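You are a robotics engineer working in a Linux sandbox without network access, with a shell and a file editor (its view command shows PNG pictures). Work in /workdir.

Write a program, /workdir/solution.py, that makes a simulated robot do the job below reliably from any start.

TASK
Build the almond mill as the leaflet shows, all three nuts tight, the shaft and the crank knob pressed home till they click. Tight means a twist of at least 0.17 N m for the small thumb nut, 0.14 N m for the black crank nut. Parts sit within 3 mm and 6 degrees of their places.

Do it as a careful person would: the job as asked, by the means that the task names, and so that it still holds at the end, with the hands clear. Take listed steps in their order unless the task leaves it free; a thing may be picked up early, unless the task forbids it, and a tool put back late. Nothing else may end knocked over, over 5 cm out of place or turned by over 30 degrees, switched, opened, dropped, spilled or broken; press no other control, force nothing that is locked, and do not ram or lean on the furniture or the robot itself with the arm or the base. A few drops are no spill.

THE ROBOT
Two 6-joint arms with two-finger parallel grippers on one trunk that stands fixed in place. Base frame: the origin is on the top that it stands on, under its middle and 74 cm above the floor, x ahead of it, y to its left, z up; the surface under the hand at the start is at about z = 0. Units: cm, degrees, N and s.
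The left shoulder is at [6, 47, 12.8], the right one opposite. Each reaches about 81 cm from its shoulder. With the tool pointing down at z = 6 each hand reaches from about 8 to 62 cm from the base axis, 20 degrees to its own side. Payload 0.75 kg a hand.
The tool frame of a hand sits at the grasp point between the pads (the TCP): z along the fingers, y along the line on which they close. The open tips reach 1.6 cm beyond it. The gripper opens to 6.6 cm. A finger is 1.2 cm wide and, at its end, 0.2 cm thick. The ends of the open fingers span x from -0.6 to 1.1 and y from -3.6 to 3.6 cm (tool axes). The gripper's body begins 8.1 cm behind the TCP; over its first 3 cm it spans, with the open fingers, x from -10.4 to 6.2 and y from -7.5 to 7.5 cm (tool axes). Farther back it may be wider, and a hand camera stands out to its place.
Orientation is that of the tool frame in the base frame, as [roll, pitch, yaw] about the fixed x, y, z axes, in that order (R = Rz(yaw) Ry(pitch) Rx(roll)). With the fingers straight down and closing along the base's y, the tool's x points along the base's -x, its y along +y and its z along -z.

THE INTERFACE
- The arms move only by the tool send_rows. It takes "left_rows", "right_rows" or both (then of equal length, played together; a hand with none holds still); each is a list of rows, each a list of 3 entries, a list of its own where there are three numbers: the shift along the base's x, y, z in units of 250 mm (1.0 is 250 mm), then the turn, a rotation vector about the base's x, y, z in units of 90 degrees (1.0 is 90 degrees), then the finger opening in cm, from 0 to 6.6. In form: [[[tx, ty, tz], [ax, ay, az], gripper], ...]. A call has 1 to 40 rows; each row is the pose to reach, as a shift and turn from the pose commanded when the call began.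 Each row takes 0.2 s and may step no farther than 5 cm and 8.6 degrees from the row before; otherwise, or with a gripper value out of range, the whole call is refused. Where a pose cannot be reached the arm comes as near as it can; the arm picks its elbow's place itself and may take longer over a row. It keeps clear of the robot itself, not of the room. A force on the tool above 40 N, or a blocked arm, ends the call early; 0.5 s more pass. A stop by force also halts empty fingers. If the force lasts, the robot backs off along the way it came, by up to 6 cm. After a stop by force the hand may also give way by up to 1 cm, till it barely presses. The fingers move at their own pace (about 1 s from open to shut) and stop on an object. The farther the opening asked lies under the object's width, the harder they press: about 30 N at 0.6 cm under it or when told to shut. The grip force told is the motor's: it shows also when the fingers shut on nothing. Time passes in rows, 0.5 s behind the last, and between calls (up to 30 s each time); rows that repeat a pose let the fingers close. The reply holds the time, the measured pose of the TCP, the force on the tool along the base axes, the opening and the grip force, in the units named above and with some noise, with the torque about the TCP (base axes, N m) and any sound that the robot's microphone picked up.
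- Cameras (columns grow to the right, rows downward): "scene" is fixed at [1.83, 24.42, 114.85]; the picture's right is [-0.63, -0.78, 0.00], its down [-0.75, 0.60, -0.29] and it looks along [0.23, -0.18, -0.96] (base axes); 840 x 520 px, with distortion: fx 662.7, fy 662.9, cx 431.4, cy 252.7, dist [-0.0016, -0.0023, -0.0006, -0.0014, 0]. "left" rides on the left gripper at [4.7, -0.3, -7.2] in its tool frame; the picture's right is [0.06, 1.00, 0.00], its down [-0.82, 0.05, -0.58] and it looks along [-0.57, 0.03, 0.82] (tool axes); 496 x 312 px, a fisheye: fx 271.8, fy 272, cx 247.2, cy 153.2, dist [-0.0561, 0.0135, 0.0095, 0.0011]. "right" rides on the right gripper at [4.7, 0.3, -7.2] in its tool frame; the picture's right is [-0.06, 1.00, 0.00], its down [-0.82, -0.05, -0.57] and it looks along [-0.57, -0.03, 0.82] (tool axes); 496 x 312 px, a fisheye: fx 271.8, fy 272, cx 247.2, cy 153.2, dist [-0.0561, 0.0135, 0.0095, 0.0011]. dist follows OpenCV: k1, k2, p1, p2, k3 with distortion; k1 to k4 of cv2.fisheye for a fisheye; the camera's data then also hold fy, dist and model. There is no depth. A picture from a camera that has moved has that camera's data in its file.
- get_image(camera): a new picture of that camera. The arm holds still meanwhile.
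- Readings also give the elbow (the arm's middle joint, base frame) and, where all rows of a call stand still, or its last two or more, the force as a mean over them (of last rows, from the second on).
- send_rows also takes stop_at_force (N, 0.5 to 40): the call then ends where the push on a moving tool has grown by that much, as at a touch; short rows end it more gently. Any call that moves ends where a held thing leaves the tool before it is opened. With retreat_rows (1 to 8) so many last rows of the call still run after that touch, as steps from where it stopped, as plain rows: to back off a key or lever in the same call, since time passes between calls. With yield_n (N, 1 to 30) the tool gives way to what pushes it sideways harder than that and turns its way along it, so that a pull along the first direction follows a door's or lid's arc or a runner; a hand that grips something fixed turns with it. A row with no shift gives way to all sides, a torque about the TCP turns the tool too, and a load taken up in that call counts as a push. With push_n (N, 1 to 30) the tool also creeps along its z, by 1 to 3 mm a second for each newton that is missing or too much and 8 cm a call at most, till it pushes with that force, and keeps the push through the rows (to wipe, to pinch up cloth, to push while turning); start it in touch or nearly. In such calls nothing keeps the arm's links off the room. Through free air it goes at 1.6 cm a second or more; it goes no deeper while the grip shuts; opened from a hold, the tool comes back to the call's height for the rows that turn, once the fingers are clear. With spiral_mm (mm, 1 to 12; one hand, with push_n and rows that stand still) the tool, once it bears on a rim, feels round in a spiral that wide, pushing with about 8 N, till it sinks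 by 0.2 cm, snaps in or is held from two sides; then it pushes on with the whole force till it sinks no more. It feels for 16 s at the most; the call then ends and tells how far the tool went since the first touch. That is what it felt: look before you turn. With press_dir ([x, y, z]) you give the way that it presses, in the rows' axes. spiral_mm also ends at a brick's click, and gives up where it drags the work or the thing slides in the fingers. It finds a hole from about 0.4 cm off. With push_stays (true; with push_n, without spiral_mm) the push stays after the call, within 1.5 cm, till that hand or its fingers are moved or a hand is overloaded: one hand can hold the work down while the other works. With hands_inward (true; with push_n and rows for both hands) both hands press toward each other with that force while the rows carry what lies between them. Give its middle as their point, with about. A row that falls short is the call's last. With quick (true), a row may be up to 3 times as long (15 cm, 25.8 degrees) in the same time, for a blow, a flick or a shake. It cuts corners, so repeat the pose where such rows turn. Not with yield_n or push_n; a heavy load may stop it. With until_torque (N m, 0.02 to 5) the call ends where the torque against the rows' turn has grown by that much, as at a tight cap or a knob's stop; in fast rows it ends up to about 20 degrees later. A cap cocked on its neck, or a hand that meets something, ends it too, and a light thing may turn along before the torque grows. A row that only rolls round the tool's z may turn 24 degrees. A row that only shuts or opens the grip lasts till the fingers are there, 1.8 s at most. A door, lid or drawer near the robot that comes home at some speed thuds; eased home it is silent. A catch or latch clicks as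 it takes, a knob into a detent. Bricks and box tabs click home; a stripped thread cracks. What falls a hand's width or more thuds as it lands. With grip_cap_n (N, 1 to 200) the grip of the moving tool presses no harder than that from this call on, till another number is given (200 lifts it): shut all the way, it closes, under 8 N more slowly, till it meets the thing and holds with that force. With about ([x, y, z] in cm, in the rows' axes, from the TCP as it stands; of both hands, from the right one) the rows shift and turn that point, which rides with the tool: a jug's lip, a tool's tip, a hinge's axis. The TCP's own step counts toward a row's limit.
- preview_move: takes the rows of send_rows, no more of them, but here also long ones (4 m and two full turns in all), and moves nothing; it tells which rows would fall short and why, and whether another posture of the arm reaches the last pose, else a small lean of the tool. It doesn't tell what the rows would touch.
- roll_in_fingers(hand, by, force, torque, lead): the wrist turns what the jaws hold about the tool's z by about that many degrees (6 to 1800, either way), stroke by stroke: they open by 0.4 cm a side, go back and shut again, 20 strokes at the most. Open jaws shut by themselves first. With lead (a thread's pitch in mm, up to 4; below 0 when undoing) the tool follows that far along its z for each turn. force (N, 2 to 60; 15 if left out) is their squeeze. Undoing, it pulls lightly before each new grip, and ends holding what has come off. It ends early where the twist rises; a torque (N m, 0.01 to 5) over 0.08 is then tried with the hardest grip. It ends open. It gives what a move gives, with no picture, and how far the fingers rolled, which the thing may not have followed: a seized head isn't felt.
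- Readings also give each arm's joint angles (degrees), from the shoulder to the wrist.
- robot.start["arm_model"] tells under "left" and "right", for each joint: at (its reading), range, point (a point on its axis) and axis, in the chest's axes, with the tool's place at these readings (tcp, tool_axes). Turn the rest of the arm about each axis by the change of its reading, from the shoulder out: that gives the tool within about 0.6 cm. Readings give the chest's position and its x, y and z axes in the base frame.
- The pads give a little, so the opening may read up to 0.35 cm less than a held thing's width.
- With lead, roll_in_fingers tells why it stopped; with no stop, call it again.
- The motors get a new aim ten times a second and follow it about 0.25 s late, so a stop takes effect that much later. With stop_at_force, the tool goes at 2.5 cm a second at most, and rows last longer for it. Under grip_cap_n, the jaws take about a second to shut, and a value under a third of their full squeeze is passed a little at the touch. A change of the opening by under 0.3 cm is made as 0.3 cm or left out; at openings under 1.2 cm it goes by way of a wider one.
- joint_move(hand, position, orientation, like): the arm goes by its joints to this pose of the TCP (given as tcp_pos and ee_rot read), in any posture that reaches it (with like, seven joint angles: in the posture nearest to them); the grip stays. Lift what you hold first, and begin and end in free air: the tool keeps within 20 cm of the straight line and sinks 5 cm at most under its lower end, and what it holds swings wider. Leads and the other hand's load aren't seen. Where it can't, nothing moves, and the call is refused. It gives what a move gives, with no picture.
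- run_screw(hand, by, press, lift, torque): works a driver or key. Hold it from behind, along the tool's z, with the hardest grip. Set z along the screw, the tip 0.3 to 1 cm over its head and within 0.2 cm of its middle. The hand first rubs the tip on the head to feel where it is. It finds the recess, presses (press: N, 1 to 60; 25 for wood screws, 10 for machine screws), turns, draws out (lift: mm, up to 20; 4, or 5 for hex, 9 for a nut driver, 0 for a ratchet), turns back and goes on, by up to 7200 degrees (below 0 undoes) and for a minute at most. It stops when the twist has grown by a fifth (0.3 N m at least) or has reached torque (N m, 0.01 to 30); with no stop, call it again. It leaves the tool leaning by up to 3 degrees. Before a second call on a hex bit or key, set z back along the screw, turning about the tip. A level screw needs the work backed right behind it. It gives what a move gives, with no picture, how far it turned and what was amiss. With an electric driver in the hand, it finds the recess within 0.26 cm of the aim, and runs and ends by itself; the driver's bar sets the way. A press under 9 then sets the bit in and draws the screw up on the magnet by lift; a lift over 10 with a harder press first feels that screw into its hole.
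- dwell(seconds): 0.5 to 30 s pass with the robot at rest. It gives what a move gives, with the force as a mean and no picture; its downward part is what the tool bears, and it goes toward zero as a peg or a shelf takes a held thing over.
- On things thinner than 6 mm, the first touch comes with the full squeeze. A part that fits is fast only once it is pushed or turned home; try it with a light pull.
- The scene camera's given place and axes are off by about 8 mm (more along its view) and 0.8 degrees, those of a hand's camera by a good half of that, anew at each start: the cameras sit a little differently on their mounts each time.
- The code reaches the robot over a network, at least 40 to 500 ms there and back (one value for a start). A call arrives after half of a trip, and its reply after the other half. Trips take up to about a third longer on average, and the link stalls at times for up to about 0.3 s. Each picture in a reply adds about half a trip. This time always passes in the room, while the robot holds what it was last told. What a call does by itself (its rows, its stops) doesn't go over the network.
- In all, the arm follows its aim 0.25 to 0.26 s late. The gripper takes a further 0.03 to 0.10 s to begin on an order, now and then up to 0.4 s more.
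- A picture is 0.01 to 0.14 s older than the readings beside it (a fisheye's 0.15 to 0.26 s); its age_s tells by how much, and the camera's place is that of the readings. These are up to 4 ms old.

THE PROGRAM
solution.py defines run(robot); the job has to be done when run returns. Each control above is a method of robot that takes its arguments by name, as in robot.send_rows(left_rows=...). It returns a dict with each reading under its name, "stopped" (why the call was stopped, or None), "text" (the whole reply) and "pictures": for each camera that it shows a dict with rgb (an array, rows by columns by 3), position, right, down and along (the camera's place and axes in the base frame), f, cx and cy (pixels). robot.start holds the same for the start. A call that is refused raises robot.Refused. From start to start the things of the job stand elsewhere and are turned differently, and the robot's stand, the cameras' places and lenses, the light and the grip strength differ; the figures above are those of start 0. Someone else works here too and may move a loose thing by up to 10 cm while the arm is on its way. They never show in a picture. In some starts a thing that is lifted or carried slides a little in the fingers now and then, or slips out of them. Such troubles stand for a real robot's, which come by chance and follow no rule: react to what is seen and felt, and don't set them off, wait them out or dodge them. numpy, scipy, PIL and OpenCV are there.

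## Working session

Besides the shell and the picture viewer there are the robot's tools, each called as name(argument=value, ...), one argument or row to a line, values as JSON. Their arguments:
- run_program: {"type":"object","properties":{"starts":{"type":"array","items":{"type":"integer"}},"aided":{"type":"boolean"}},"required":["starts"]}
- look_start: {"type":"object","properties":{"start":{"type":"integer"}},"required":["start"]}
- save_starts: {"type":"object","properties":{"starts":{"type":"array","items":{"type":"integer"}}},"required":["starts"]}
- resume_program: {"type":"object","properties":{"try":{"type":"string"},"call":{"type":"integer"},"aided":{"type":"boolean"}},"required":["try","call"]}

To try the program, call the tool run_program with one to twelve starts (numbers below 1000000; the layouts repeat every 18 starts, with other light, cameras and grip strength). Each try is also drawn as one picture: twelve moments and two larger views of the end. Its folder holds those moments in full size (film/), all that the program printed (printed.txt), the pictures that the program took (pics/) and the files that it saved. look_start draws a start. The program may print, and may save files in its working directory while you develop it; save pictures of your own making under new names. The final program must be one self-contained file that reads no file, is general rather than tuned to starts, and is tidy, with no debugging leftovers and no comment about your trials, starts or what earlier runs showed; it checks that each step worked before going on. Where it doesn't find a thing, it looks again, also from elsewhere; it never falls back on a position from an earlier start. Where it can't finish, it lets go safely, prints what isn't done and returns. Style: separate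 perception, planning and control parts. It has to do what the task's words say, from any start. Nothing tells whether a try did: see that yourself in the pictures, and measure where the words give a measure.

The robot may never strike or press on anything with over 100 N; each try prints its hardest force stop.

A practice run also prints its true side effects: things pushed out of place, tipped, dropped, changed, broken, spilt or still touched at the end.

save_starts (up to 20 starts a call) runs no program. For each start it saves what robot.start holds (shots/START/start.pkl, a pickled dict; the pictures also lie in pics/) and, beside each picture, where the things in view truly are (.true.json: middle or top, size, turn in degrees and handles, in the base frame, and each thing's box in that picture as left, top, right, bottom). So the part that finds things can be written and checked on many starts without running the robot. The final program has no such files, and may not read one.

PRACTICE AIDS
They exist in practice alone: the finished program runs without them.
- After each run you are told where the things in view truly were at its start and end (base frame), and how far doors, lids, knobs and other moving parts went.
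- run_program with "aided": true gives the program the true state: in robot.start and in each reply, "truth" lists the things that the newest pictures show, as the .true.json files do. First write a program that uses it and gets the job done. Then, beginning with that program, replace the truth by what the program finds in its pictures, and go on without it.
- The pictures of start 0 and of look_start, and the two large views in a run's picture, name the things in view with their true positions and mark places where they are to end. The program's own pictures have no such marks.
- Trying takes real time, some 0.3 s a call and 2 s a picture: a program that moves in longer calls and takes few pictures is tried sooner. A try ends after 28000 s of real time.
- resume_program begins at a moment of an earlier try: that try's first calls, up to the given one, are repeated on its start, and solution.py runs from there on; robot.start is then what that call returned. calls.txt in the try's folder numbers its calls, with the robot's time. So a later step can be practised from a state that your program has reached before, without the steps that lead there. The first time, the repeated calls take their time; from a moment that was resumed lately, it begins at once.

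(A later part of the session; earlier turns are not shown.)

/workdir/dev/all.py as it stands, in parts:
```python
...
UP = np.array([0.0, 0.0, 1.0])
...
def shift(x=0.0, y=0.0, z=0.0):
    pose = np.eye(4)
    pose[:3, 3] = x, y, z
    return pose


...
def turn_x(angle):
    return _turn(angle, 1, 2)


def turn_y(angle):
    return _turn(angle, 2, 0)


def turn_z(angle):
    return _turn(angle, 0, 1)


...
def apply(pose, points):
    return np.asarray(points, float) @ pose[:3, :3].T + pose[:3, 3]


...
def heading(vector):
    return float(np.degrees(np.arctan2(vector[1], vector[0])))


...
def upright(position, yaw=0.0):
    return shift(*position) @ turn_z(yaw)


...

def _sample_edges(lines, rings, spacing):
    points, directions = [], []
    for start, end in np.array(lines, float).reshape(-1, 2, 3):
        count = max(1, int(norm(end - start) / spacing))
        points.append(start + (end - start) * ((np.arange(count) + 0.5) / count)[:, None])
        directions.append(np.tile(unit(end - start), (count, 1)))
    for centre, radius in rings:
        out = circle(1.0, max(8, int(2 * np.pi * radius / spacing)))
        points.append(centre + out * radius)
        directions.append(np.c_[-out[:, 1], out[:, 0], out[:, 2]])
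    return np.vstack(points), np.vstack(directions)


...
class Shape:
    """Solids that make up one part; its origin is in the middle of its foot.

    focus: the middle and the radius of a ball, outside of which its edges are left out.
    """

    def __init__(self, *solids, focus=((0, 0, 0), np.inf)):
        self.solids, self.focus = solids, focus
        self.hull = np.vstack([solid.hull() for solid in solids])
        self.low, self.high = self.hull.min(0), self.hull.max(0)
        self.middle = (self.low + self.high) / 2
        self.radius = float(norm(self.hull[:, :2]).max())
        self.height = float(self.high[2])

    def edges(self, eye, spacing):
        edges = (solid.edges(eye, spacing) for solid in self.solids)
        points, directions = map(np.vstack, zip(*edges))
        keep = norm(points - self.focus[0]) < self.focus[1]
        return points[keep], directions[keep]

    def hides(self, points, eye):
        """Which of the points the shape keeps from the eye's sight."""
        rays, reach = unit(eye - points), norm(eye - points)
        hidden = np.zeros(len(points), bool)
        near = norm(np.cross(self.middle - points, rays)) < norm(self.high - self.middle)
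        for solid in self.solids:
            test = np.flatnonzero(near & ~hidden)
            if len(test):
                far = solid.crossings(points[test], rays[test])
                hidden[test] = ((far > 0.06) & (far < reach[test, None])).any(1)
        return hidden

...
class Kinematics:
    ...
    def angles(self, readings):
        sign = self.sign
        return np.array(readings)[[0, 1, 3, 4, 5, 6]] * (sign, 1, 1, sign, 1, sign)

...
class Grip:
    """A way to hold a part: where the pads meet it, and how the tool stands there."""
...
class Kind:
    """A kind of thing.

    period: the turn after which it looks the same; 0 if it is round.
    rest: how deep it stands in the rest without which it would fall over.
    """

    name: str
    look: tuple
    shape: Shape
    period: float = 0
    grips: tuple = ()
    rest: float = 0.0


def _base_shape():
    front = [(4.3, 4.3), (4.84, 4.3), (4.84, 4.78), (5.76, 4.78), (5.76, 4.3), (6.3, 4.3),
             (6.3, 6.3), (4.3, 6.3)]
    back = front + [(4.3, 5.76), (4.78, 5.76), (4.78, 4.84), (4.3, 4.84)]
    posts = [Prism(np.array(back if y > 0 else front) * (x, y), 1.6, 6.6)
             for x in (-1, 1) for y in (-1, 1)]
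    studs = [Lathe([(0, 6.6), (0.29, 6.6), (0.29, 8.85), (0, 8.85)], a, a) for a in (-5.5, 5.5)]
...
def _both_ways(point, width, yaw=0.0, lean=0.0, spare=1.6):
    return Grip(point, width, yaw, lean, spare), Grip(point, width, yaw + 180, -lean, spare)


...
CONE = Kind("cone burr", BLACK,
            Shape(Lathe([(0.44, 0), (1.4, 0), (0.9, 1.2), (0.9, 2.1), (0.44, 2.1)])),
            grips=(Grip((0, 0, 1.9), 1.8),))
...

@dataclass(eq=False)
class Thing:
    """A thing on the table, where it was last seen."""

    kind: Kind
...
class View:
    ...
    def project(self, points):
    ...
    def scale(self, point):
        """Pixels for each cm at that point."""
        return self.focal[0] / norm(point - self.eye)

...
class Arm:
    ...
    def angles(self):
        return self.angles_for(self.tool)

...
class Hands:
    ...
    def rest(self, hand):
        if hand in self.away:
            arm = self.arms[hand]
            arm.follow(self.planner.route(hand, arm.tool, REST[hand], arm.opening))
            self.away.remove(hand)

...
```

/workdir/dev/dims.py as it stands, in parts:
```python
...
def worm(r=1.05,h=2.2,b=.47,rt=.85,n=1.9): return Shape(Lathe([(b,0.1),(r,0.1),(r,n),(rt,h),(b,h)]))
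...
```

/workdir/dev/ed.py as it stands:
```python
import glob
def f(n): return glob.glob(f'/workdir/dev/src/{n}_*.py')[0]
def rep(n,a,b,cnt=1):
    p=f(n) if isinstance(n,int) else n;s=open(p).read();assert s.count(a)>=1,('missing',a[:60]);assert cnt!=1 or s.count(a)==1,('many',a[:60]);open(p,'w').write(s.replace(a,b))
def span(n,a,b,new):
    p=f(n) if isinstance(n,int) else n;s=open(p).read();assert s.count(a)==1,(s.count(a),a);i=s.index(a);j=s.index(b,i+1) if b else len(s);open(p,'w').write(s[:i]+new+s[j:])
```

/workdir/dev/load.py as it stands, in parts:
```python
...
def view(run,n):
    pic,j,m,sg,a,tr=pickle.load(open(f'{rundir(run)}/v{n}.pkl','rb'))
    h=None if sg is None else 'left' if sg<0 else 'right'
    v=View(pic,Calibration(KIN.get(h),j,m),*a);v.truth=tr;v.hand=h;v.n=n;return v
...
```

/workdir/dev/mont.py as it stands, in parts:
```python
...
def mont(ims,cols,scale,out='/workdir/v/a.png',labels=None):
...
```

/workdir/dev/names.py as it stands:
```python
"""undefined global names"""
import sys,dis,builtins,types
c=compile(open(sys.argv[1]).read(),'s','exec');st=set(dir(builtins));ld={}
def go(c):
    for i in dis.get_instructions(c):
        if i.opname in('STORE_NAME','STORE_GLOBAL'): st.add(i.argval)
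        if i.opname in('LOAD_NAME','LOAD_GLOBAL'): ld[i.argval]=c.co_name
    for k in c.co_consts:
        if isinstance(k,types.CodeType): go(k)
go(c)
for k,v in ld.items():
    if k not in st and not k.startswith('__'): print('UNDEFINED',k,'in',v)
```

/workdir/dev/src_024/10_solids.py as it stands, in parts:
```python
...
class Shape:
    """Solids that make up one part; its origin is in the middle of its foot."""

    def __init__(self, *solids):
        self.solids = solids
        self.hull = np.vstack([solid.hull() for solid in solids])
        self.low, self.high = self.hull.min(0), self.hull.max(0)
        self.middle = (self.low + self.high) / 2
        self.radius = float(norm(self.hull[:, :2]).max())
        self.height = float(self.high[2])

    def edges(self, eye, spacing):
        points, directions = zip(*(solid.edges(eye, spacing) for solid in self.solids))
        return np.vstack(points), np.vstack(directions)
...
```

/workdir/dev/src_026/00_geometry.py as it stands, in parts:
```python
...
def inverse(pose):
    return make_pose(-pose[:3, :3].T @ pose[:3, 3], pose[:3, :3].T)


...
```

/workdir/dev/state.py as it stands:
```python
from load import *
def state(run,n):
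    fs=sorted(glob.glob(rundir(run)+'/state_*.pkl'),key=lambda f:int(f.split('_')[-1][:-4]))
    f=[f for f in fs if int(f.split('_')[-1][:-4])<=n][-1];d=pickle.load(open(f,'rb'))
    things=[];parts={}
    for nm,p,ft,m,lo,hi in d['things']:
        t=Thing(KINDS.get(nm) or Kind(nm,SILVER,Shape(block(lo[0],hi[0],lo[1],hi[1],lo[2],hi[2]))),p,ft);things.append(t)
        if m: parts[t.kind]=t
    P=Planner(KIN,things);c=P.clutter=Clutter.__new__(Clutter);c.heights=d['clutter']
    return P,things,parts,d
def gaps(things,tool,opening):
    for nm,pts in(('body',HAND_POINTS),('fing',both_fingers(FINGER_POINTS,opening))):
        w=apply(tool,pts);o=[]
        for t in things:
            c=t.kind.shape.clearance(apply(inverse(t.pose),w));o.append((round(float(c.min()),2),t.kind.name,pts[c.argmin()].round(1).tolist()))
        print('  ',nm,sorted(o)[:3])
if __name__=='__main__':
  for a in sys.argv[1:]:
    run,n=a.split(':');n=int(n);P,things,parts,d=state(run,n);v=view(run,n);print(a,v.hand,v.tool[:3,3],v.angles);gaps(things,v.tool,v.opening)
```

```bash
cd /workdir/dev; cat > drops.py <<'E'
from state import *
def drops():
    D=[]
    for d in sorted(glob.glob('/workdir/runs/035_*')):
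        f=open(d+'/drops.pkl','rb')
        try:
            while 1: D.append((os.path.basename(d),)+pickle.load(f))
        except EOFError: pass
    return D
D=drops()
def crop(v,c,r,size=200):
    u=v.project(np.array([c],float))[0];R=r*v.scale(np.array(c))
    im=(255*(v.rgb/255.)**.6).astype(np.uint8);s=size/2/R
    return cv2.warpAffine(im,np.array([[-s,0,size/2+s*u[0]],[0,-s,size/2+s*u[1]]]),(size,size),flags=cv2.INTER_CUBIC)
if __name__=='__main__':
    for k in dict.fromkeys(d[1] for d in D):
        print(k,*[('| ' if w else '')+' '.join(f'{i}:{d[3][2]}' if d[3][2]>1 else '.' for i,d in enumerate(D) if d[1]==k and int(d[0][9:])%2==w) for w in(0,1)])
E
python3 drops.py; grep -ah 'DROP.*None' ../runs/035*/log.txt | cut -c1-60 | head;  grep -ah 'SETBACK' ../runs/035*/log.txt | cut -d' ' -f2- | sort | uniq -c
```

```text
mill crank . 33:90 50:90 | . 80:90
cone burr . . . . | . . 70:112 83:11
black bridge . . . | 18:180 . . 85:180
green deck plate . . . . | . . . .
copper hopper . 27:171 . 93:66 | . 39:66 65:180 .
ring burr . . . . | . 42:180 66:180 .
brass bush . . . . | 23:54 45:180 71:54 79:90
small thumb nut 7:180 10:180 25:180 . . . . . | . 22:90 . 47:180 64:180 82:90 84:90
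feed worm . . 51:90 96:90 | 37:90 72:180
meal drawer . . . . | . . . .
side panel 11:118 12:76 36:13 . 63:93 100:103 . | . . 74:90 86:90 .
copper spacer . . . | 20:90 . 67:90 .
mill shaft 55:90 99:90 | 
[110] DROP crank knob wild 0 h 12 [31.2  39.35  0.13] None
[181] DROP mill shaft wild 0 h 9 [47.59 -3.41  0.64] None
[384] DROP black crank nut wild 0 h 12 [33.33 23.96  0.03] N
[223] DROP mill shaft wild False h 7 [48.11 -2.64  0.53] Non
[319] DROP black crank nut wild True h 8 [13.25 22.44  0.08]
[339] DROP crank knob wild True h 10 [29.05 49.37 -0.06] Non
[194] DROP mill shaft wild 0 h 13 [47.59 -3.39  0.53] None
[240] DROP black crank nut wild 0 h 8 [19.53 27.    0.05] No
[285] DROP crank knob wild 0 h 14 [10.67 27.24  0.06] None
[66] DROP mill shaft wild False h 8 [42.56 -8.16  0.53] None
      2 SETBACK the left arm was stopped: stopped in row 5 (left hand): the held thing left the tool; the commanded pose is now the measured one
      1 SETBACK the mill crank is not where it should be
      1 SETBACK the right arm was stopped: stopped in row 5 (right hand): the held thing left the tool; the commanded pose is now the measured one
```

```bash
cd /workdir/dev; cat > t.py <<'E'
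from drops import *
ims=[]
ring=[i for i,d in enumerate(D) if d[1]=='ring burr'];worm=[i for i,d in enumerate(D) if d[1]=='feed worm']
for i,k,r in [(33,0,5),(50,1,5),(80,0,5),(70,0,2),(83,0,2),(18,0,6),(27,0,6),(93,0,6),(42,0,2.8),(66,0,2.8),(ring[0],0,2.8),(ring[1],0,2.8),(51,0,1.8),(51,1,1.8),(96,0,1.8),(37,2,1.8),(72,0,1.8),(72,1,1.8),(worm[0],0,1.8),(worm[1],1,1.8),(55,0,6),(99,1,6),(7,0,2),(22,0,2),(11,0,7),(12,0,7),(36,0,7),(63,0,7),(100,0,7),(74,0,7),(86,0,7),(23,0,2)]:
    d=D[i];im=crop(view(d[0],d[5][k]),d[3][0],r,220);cv2.putText(im,f'{i} {d[3][2]}',(4,14),0,.5,(255,255,0),1);ims.append(im)
mont(ims,8,1)
E
python3 t.py
```

```text
(no output)
```

View /workdir/v/a.png

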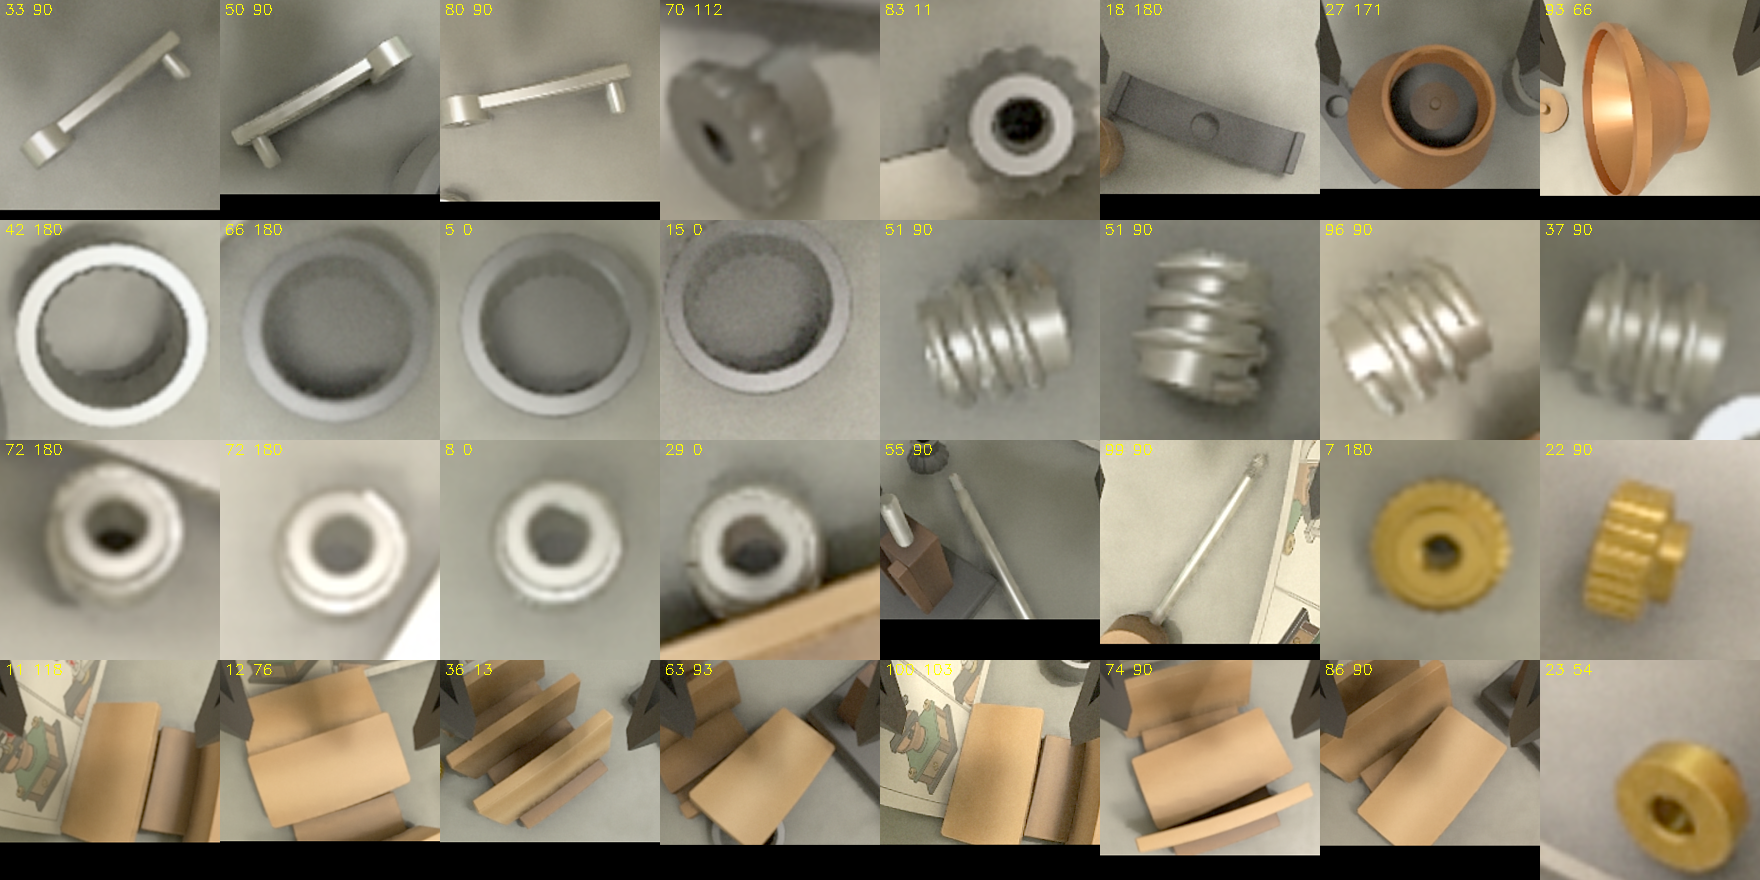

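```bash
cd /workdir/dev; cat > e.py <<'E'
from ed import *
rep(10,'''def _sample_edges(''','''class Moved:
    """A solid in another pose."""

    def __init__(self, solid, pose):
        self.solid, self.pose, self.back = solid, pose, inverse(pose)

    def edges(self, eye, spacing):
        points, directions = self.solid.edges(apply(self.back, eye), spacing)
        return apply(self.pose, points), directions @ self.back[:3, :3]

    def crossings(self, origins, rays):
        return self.solid.crossings(apply(self.back, origins), rays @ self.pose[:3, :3])

    def hull(self):
        return apply(self.pose, self.solid.hull())

    def excess(self, points):
        return self.solid.excess(apply(self.back, points))


def _sample_edges(''')
span(10,'''    """Solids that make up one part; its origin''','''        self.hull = np.vstack(''','''    """Solids that make up one part; its origin is in the middle of its foot."""

    def __init__(self, *solids):
        self.solids = solids
''')
span(10,'''        points, directions = map(np.vstack, zip(*edges))''','''    def hides''','''        return tuple(map(np.vstack, zip(*edges)))

''')
rep(17,'''fall over.
    """
''','''fall over.
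    lie: for a part that has fallen over, its own pose in the axes of the place where it lies.
    righted: the kind that such a part becomes as a hand turns it toward upright.
    """
''')
rep(17,'''    rest: float = 0.0

''','''    rest: float = 0.0
    lie: np.ndarray = field(default_factory=shift)
    righted: "Kind" = None

    @property
    def standing(self):
        return self.righted.standing if self.righted else self

''')
rep(17,'''

@dataclass(eq=False)
class Thing:''','''

def _fallen(righted, turn, grip, period=360):
    """A part turned over on the table; the grip is given in the part's own axes."""
    part = righted.standing
    turned = Shape(*(Moved(solid, turn) for solid in part.shape.solids))
    lie = shift(*-turned.middle[:2], -turned.low[2]) @ turn
    point = np.array(grip.point, float)
    for pose in (righted.lie, lie):
        point += pose[2, :3] * max(0, 0.92 - apply(pose, point)[2])
    yaw = heading((lie @ turn_z(grip.yaw))[:3, 1]) - 90
    return Kind(part.name, part.look, Shape(*(Moved(solid, lie) for solid in part.shape.solids)),
                period, _both_ways(tuple(apply(lie, point) - 0.2 * UP), grip.width, yaw),
                lie=lie, righted=righted)


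def _tumbled(kind, height, *leans):
    """A round part on its side, on its head, and leaning by some angles."""
    grip = Grip((0, 0, height), kind.grips[0].width)
    on_side = _fallen(kind, turn_y(90), grip)
    return [on_side, _fallen(on_side, turn_y(180), grip, 0),
            *(_fallen(kind, turn_y(lean), grip) for lean in leans)]


def _toppled(kind, across, along):
    """A long part on its end, and on its side, from where it is righted by way of its end."""
    on_end = _fallen(kind, turn_y(90), across)
    return [on_end, _fallen(on_end, turn_x(90), along)]


def _attitudes():
    """The ways in which a part that was dropped may come to rest."""
    neck, rim = Grip((0, 0, 0.7), 5.4), Grip((0, 4.42, 5.0), 0.35)
    cone, pin = CONE.grips[0], Grip((6.95, 0, 1.6), 0.7, 90)
    ...


@dataclass(eq=False)
class Thing:''')
E
echo skip; cat > t.py <<'E'
from drops import *
ims=[]
for i in (55,99):
    d=D[i]
    for n in d[5]: ims.append(crop(view(d[0],n),d[3][0],6.5,560))
mont(ims,3,1)
E
python3 t.py; grep -n "focus" src/*.py
```

```text
skip
src/10_solids.py:128:    focus: the middle and the radius of a ball, outside of which its edges are left out.
src/10_solids.py:131:    def __init__(self, *solids, focus=((0, 0, 0), np.inf)):
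src/10_solids.py:132:        self.solids, self.focus = solids, focus
src/10_solids.py:142:        keep = norm(points - self.focus[0]) < self.focus[1]
```

View /workdir/v/a.png

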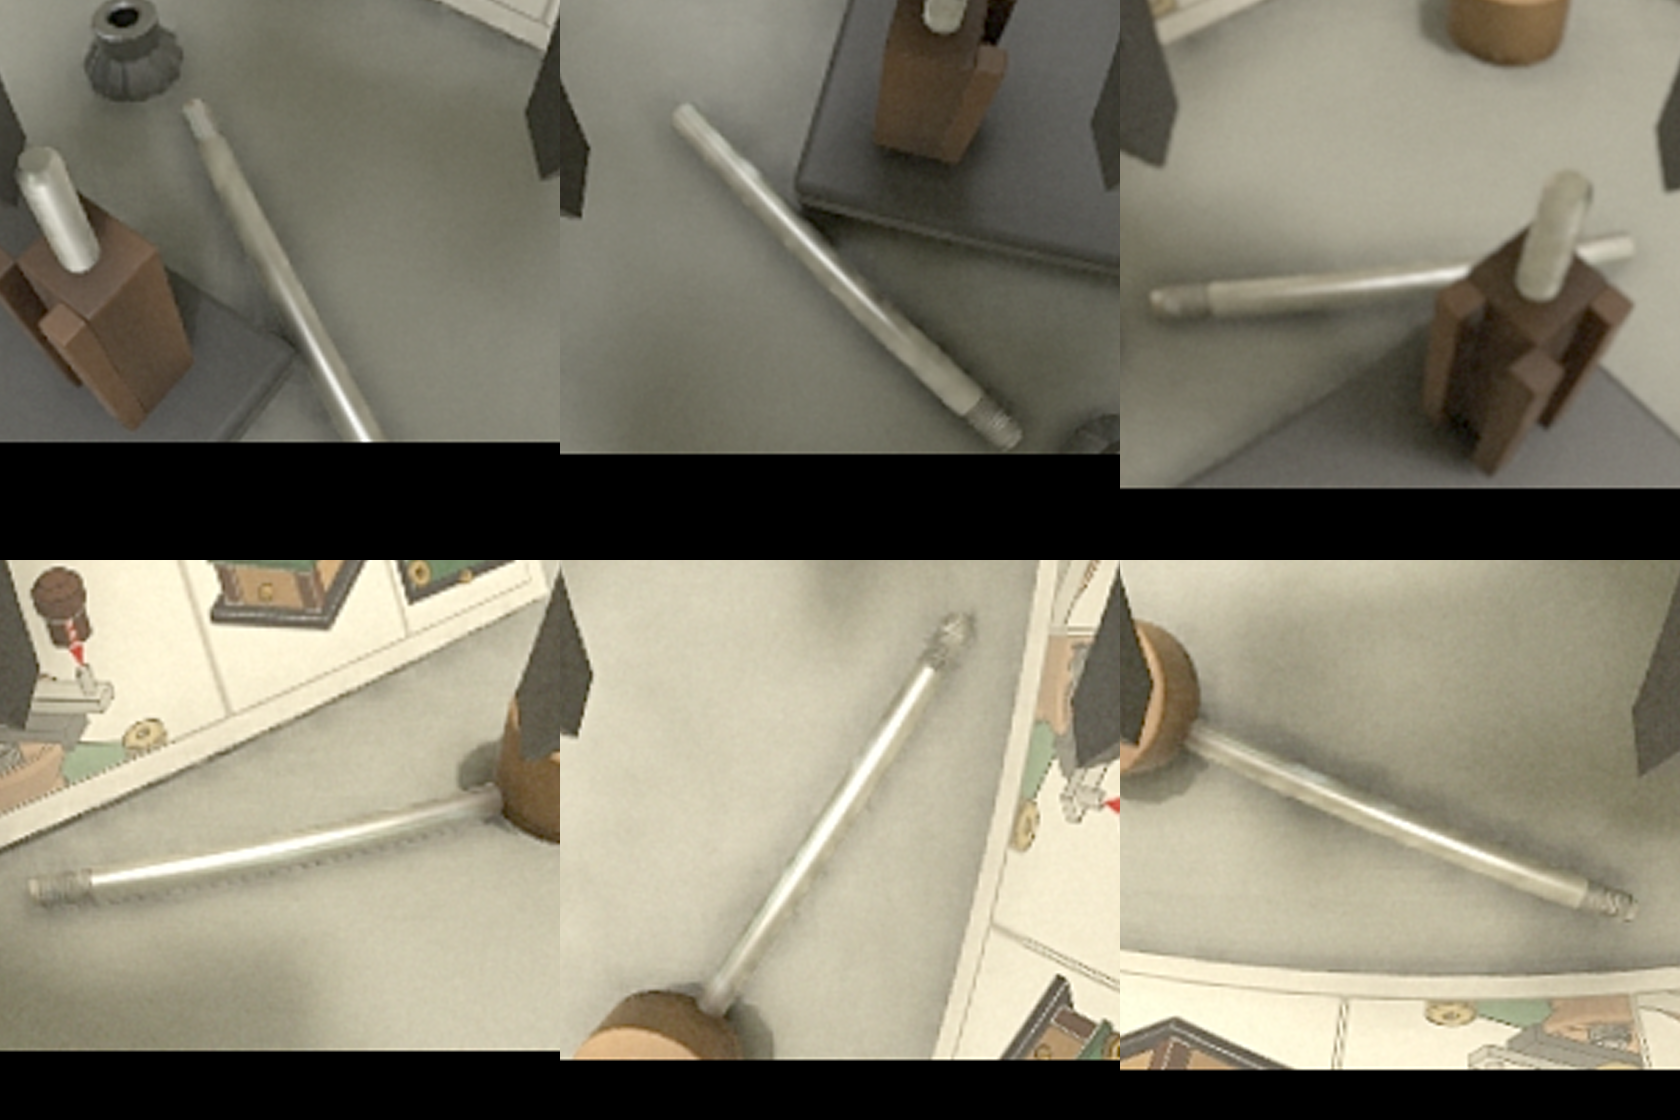

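```bash
cd /workdir && ls dev dev/src && wc dev/src/* && cat dev/mk.sh dev/harness.py dev/ed.py
```

```text
dev:
all.py
an10.py
an9.py
an9b.py
ba005.pkl
cal0.pkl
cal0.py
cal2.py
caltest.py
calx.py
cam.py
crop.py
dims.py
dims2.py
drops.py
e.py
e1.py
e2.py
e3.py
e4.py
e5.py
ed.py
fing.py
fing2.py
gs.py
harness.py
hs.py
lg.sh
lib0.py
load.py
mk.sh
mont.py
names.py
plantest.py
rec.py
s1.txt
s2.txt
self.pkl
servo2.py
servofit.py
sfm1.py
sfm2.py
sfm3.py
slips.py
src
src_024
src_026
src_030
src_034
st.py
state.py
survey_opt.py
sv.py
t.py
tr.py
tracks005.pkl
vm.py
x0.py
x1.py
x10.py
x11.py
x12.py
x2.py
x3.py
x4.py
x5.py
x6.py
x7.py
x8.py
x9.py

dev/src:
00_geometry.py
10_solids.py
15_arm.py
17_parts.py
18_leaflet.py
20_view.py
22_calibrate.py
24_table.py
30_plan.py
40_control.py
45_skills.py
50_job.py
   122    355   3027 dev/src/00_geometry.py
   162   1017   7753 dev/src/10_solids.py
    94    594   4630 dev/src/15_arm.py
   149    880   6935 dev/src/17_parts.py
    59    310   2266 dev/src/18_leaflet.py
   301   1687  14283 dev/src/20_view.py
   135    788   7431 dev/src/22_calibrate.py
   194   1206  10376 dev/src/24_table.py
   277   1717  14749 dev/src/30_plan.py
   234   1055   9979 dev/src/40_control.py
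   302   1437  12677 dev/src/45_skills.py
   551   3071  30048 dev/src/50_job.py
  2580  14117 124154 total
#!/bin/bash
cd /workdir/dev; cat src/*.py "$@" > ../solution.py; python3 names.py ../solution.py; date

# ---- development harness ----
import pickle as _pk, time as _time, os as _os
np.set_printoptions(precision=2,suppress=True,linewidth=170)
_LOG=open('log.txt','w'); _N=[0]; TRUTH=[]
def log(*a): print('[%d]'%_N[0],*a,file=_LOG,flush=True)
_call=Link.call
def _c(self,control,**k):
    r=_call(self,control,**k); _N[0]+=1
    if r.get('truth'): TRUTH[:]=r['truth']
    with open('calls.pkl','ab') as f: _pk.dump((_N[0],control,k,{a:b for a,b in r.items() if a not in('pictures','truth','arm_model')},_ORD[:]),f)
    _ORD[:]=[]
    if control!='get_image':
        h=k.get('hand') or ('left' if 'left_rows' in k else 'right')
        extra=[l for l in r['text'].split('\n') if not l.startswith(('left_','right_','chest','time_s','left joints','right joints'))]
        log('   .',control[:4],h[0],len(k.get(h+'_rows',())),{a:b for a,b in k.items() if 'rows' not in a and a!='hand'} or '','t',r['time_s'],r[h+'_tcp_pos'],'F',r[h+'_wrist_force'],'Tz',r[h+'_ft_torque'][2],'w',r[h+'_gripper_width'],r[h+'_grip_force'],*extra)
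    return r
Link.call=_c
_ORD=[];_sd=Arm._send
def _s(self,orders,**k): _ORD[:]=[np.array(orders),self.bias,self.calibration.joints];return _sd(self,orders,**k)
Arm._send=_s
_vi=View.__init__
def _v(self,picture,calibration,*a):
    _vi(self,picture,calibration,*a); self.n=_N[0]
    _pk.dump((picture,calibration.joints,calibration.mount,calibration.kinematics and calibration.kinematics.sign,a,list(TRUTH)),open('v%d.pkl'%_N[0],'wb'))
View.__init__=_v
def truth(kind,near=None):
    c=[t for t in TRUTH if t['name']==kind.name]
    if not c: return None
    t=min(c,key=lambda t:norm(np.array(t['centre'])-near[:3,3]) if near is not None else 0)
    return t['centre'],t['yaw'],t['tilt']
def show(kind,pose): return '%s yaw %.1f tilt %.1f'%(apply(pose,(0,-.8,2.35) if kind is DRAWER else kind.shape.middle),yaw_of(pose),tilt_of(pose))
_li=Link.__init__
def _l(self,robot):
    _li(self,robot)
    if 'arm_model' not in self.readings: log('no arm model');self.readings['arm_model']=_pk.load(open('/workdir/shots/0/start.pkl','rb'))['arm_model']
    TRUTH[:]=robot.start.get('truth') or []
Link.__init__=_l
_KINDS={k.name:k for k in list(globals().values())[::-1] if isinstance(k,Kind)}
def mark(view,kind,pose):
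    with open('marks.pkl','ab') as f: _pk.dump((view.n,kind.name,pose),f)
_ARM=('ordered_opening','lead','bias','order','anchored')
def checkpoint(b):
    d=dict(time=b.link.readings['time_s'],tcp=b.link.readings['left_tcp_pos'],n=_N[0],done=len(b.done),away=b.hands.away,clutter=b.planner.clutter.heights,model=b.link.readings['arm_model'],
      things=[(t.kind.name,t.pose,t.fitted,t in b.mill.parts.values(),t.kind.shape.low,t.kind.shape.high) for t in b.things],
      arms={h:([getattr(a,k) for k in _ARM],a.calibration.joints,a.calibration.mount) for h,a in b.hands.arms.items()})
    _pk.dump(d,open('state_%02d_%d.pkl'%(len(b.done),_N[0]),'wb'));log('CHECKPOINT',len(b.done),'cpu %.0f'%_time.process_time(),_time.strftime('%H:%M:%S'))
def resume(b):
    import glob
    r=b.link.readings
    if r['time_s']<1: return False
    ds=[_pk.load(open(f,'rb')) for f in glob.glob('/workdir/runs/*/state_*.pkl')]
    d=min(ds,key=lambda d:norm(np.array(d['tcp'])-r['left_tcp_pos'])+abs(d['time']-r['time_s'])/50);_N[0]=d['n']
    log('RESUME',d['done'],d['time'],r['time_s'],d['tcp'],r['left_tcp_pos'])
    b.done[:]=LEAFLET[:d['done']];b.hands.away=d['away'];c=b.planner.clutter=Clutter.__new__(Clutter);c.heights=d['clutter']
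    for n,p,f,m,lo,hi in d['things']:
        t=Thing(_KINDS.get(n) or Kind(n,SILVER,Shape(block(lo[0],hi[0],lo[1],hi[1],lo[2],hi[2]))),p,f);b.things.append(t)
        if m: b.mill.parts[t.kind]=t
        if n=='leaflet': b.scout.screens=[t]
    for h,(v,j,m) in d['arms'].items():
        a=b.hands.arms[h];a.calibration.joints,a.calibration.mount=j,m
        for k,x in zip(_ARM,v): setattr(a,k,x)
    b.go_on();return True
_START=int(_os.getcwd().split('start')[1].split('_')[0])
import glob
def f(n): return glob.glob(f'/workdir/dev/src/{n}_*.py')[0]
def rep(n,a,b,cnt=1):
    p=f(n) if isinstance(n,int) else n;s=open(p).read();assert s.count(a)>=1,('missing',a[:60]);assert cnt!=1 or s.count(a)==1,('many',a[:60]);open(p,'w').write(s.replace(a,b))
def span(n,a,b,new):
    p=f(n) if isinstance(n,int) else n;s=open(p).read();assert s.count(a)==1,(s.count(a),a);i=s.index(a);j=s.index(b,i+1) if b else len(s);open(p,'w').write(s[:i]+new+s[j:])
```

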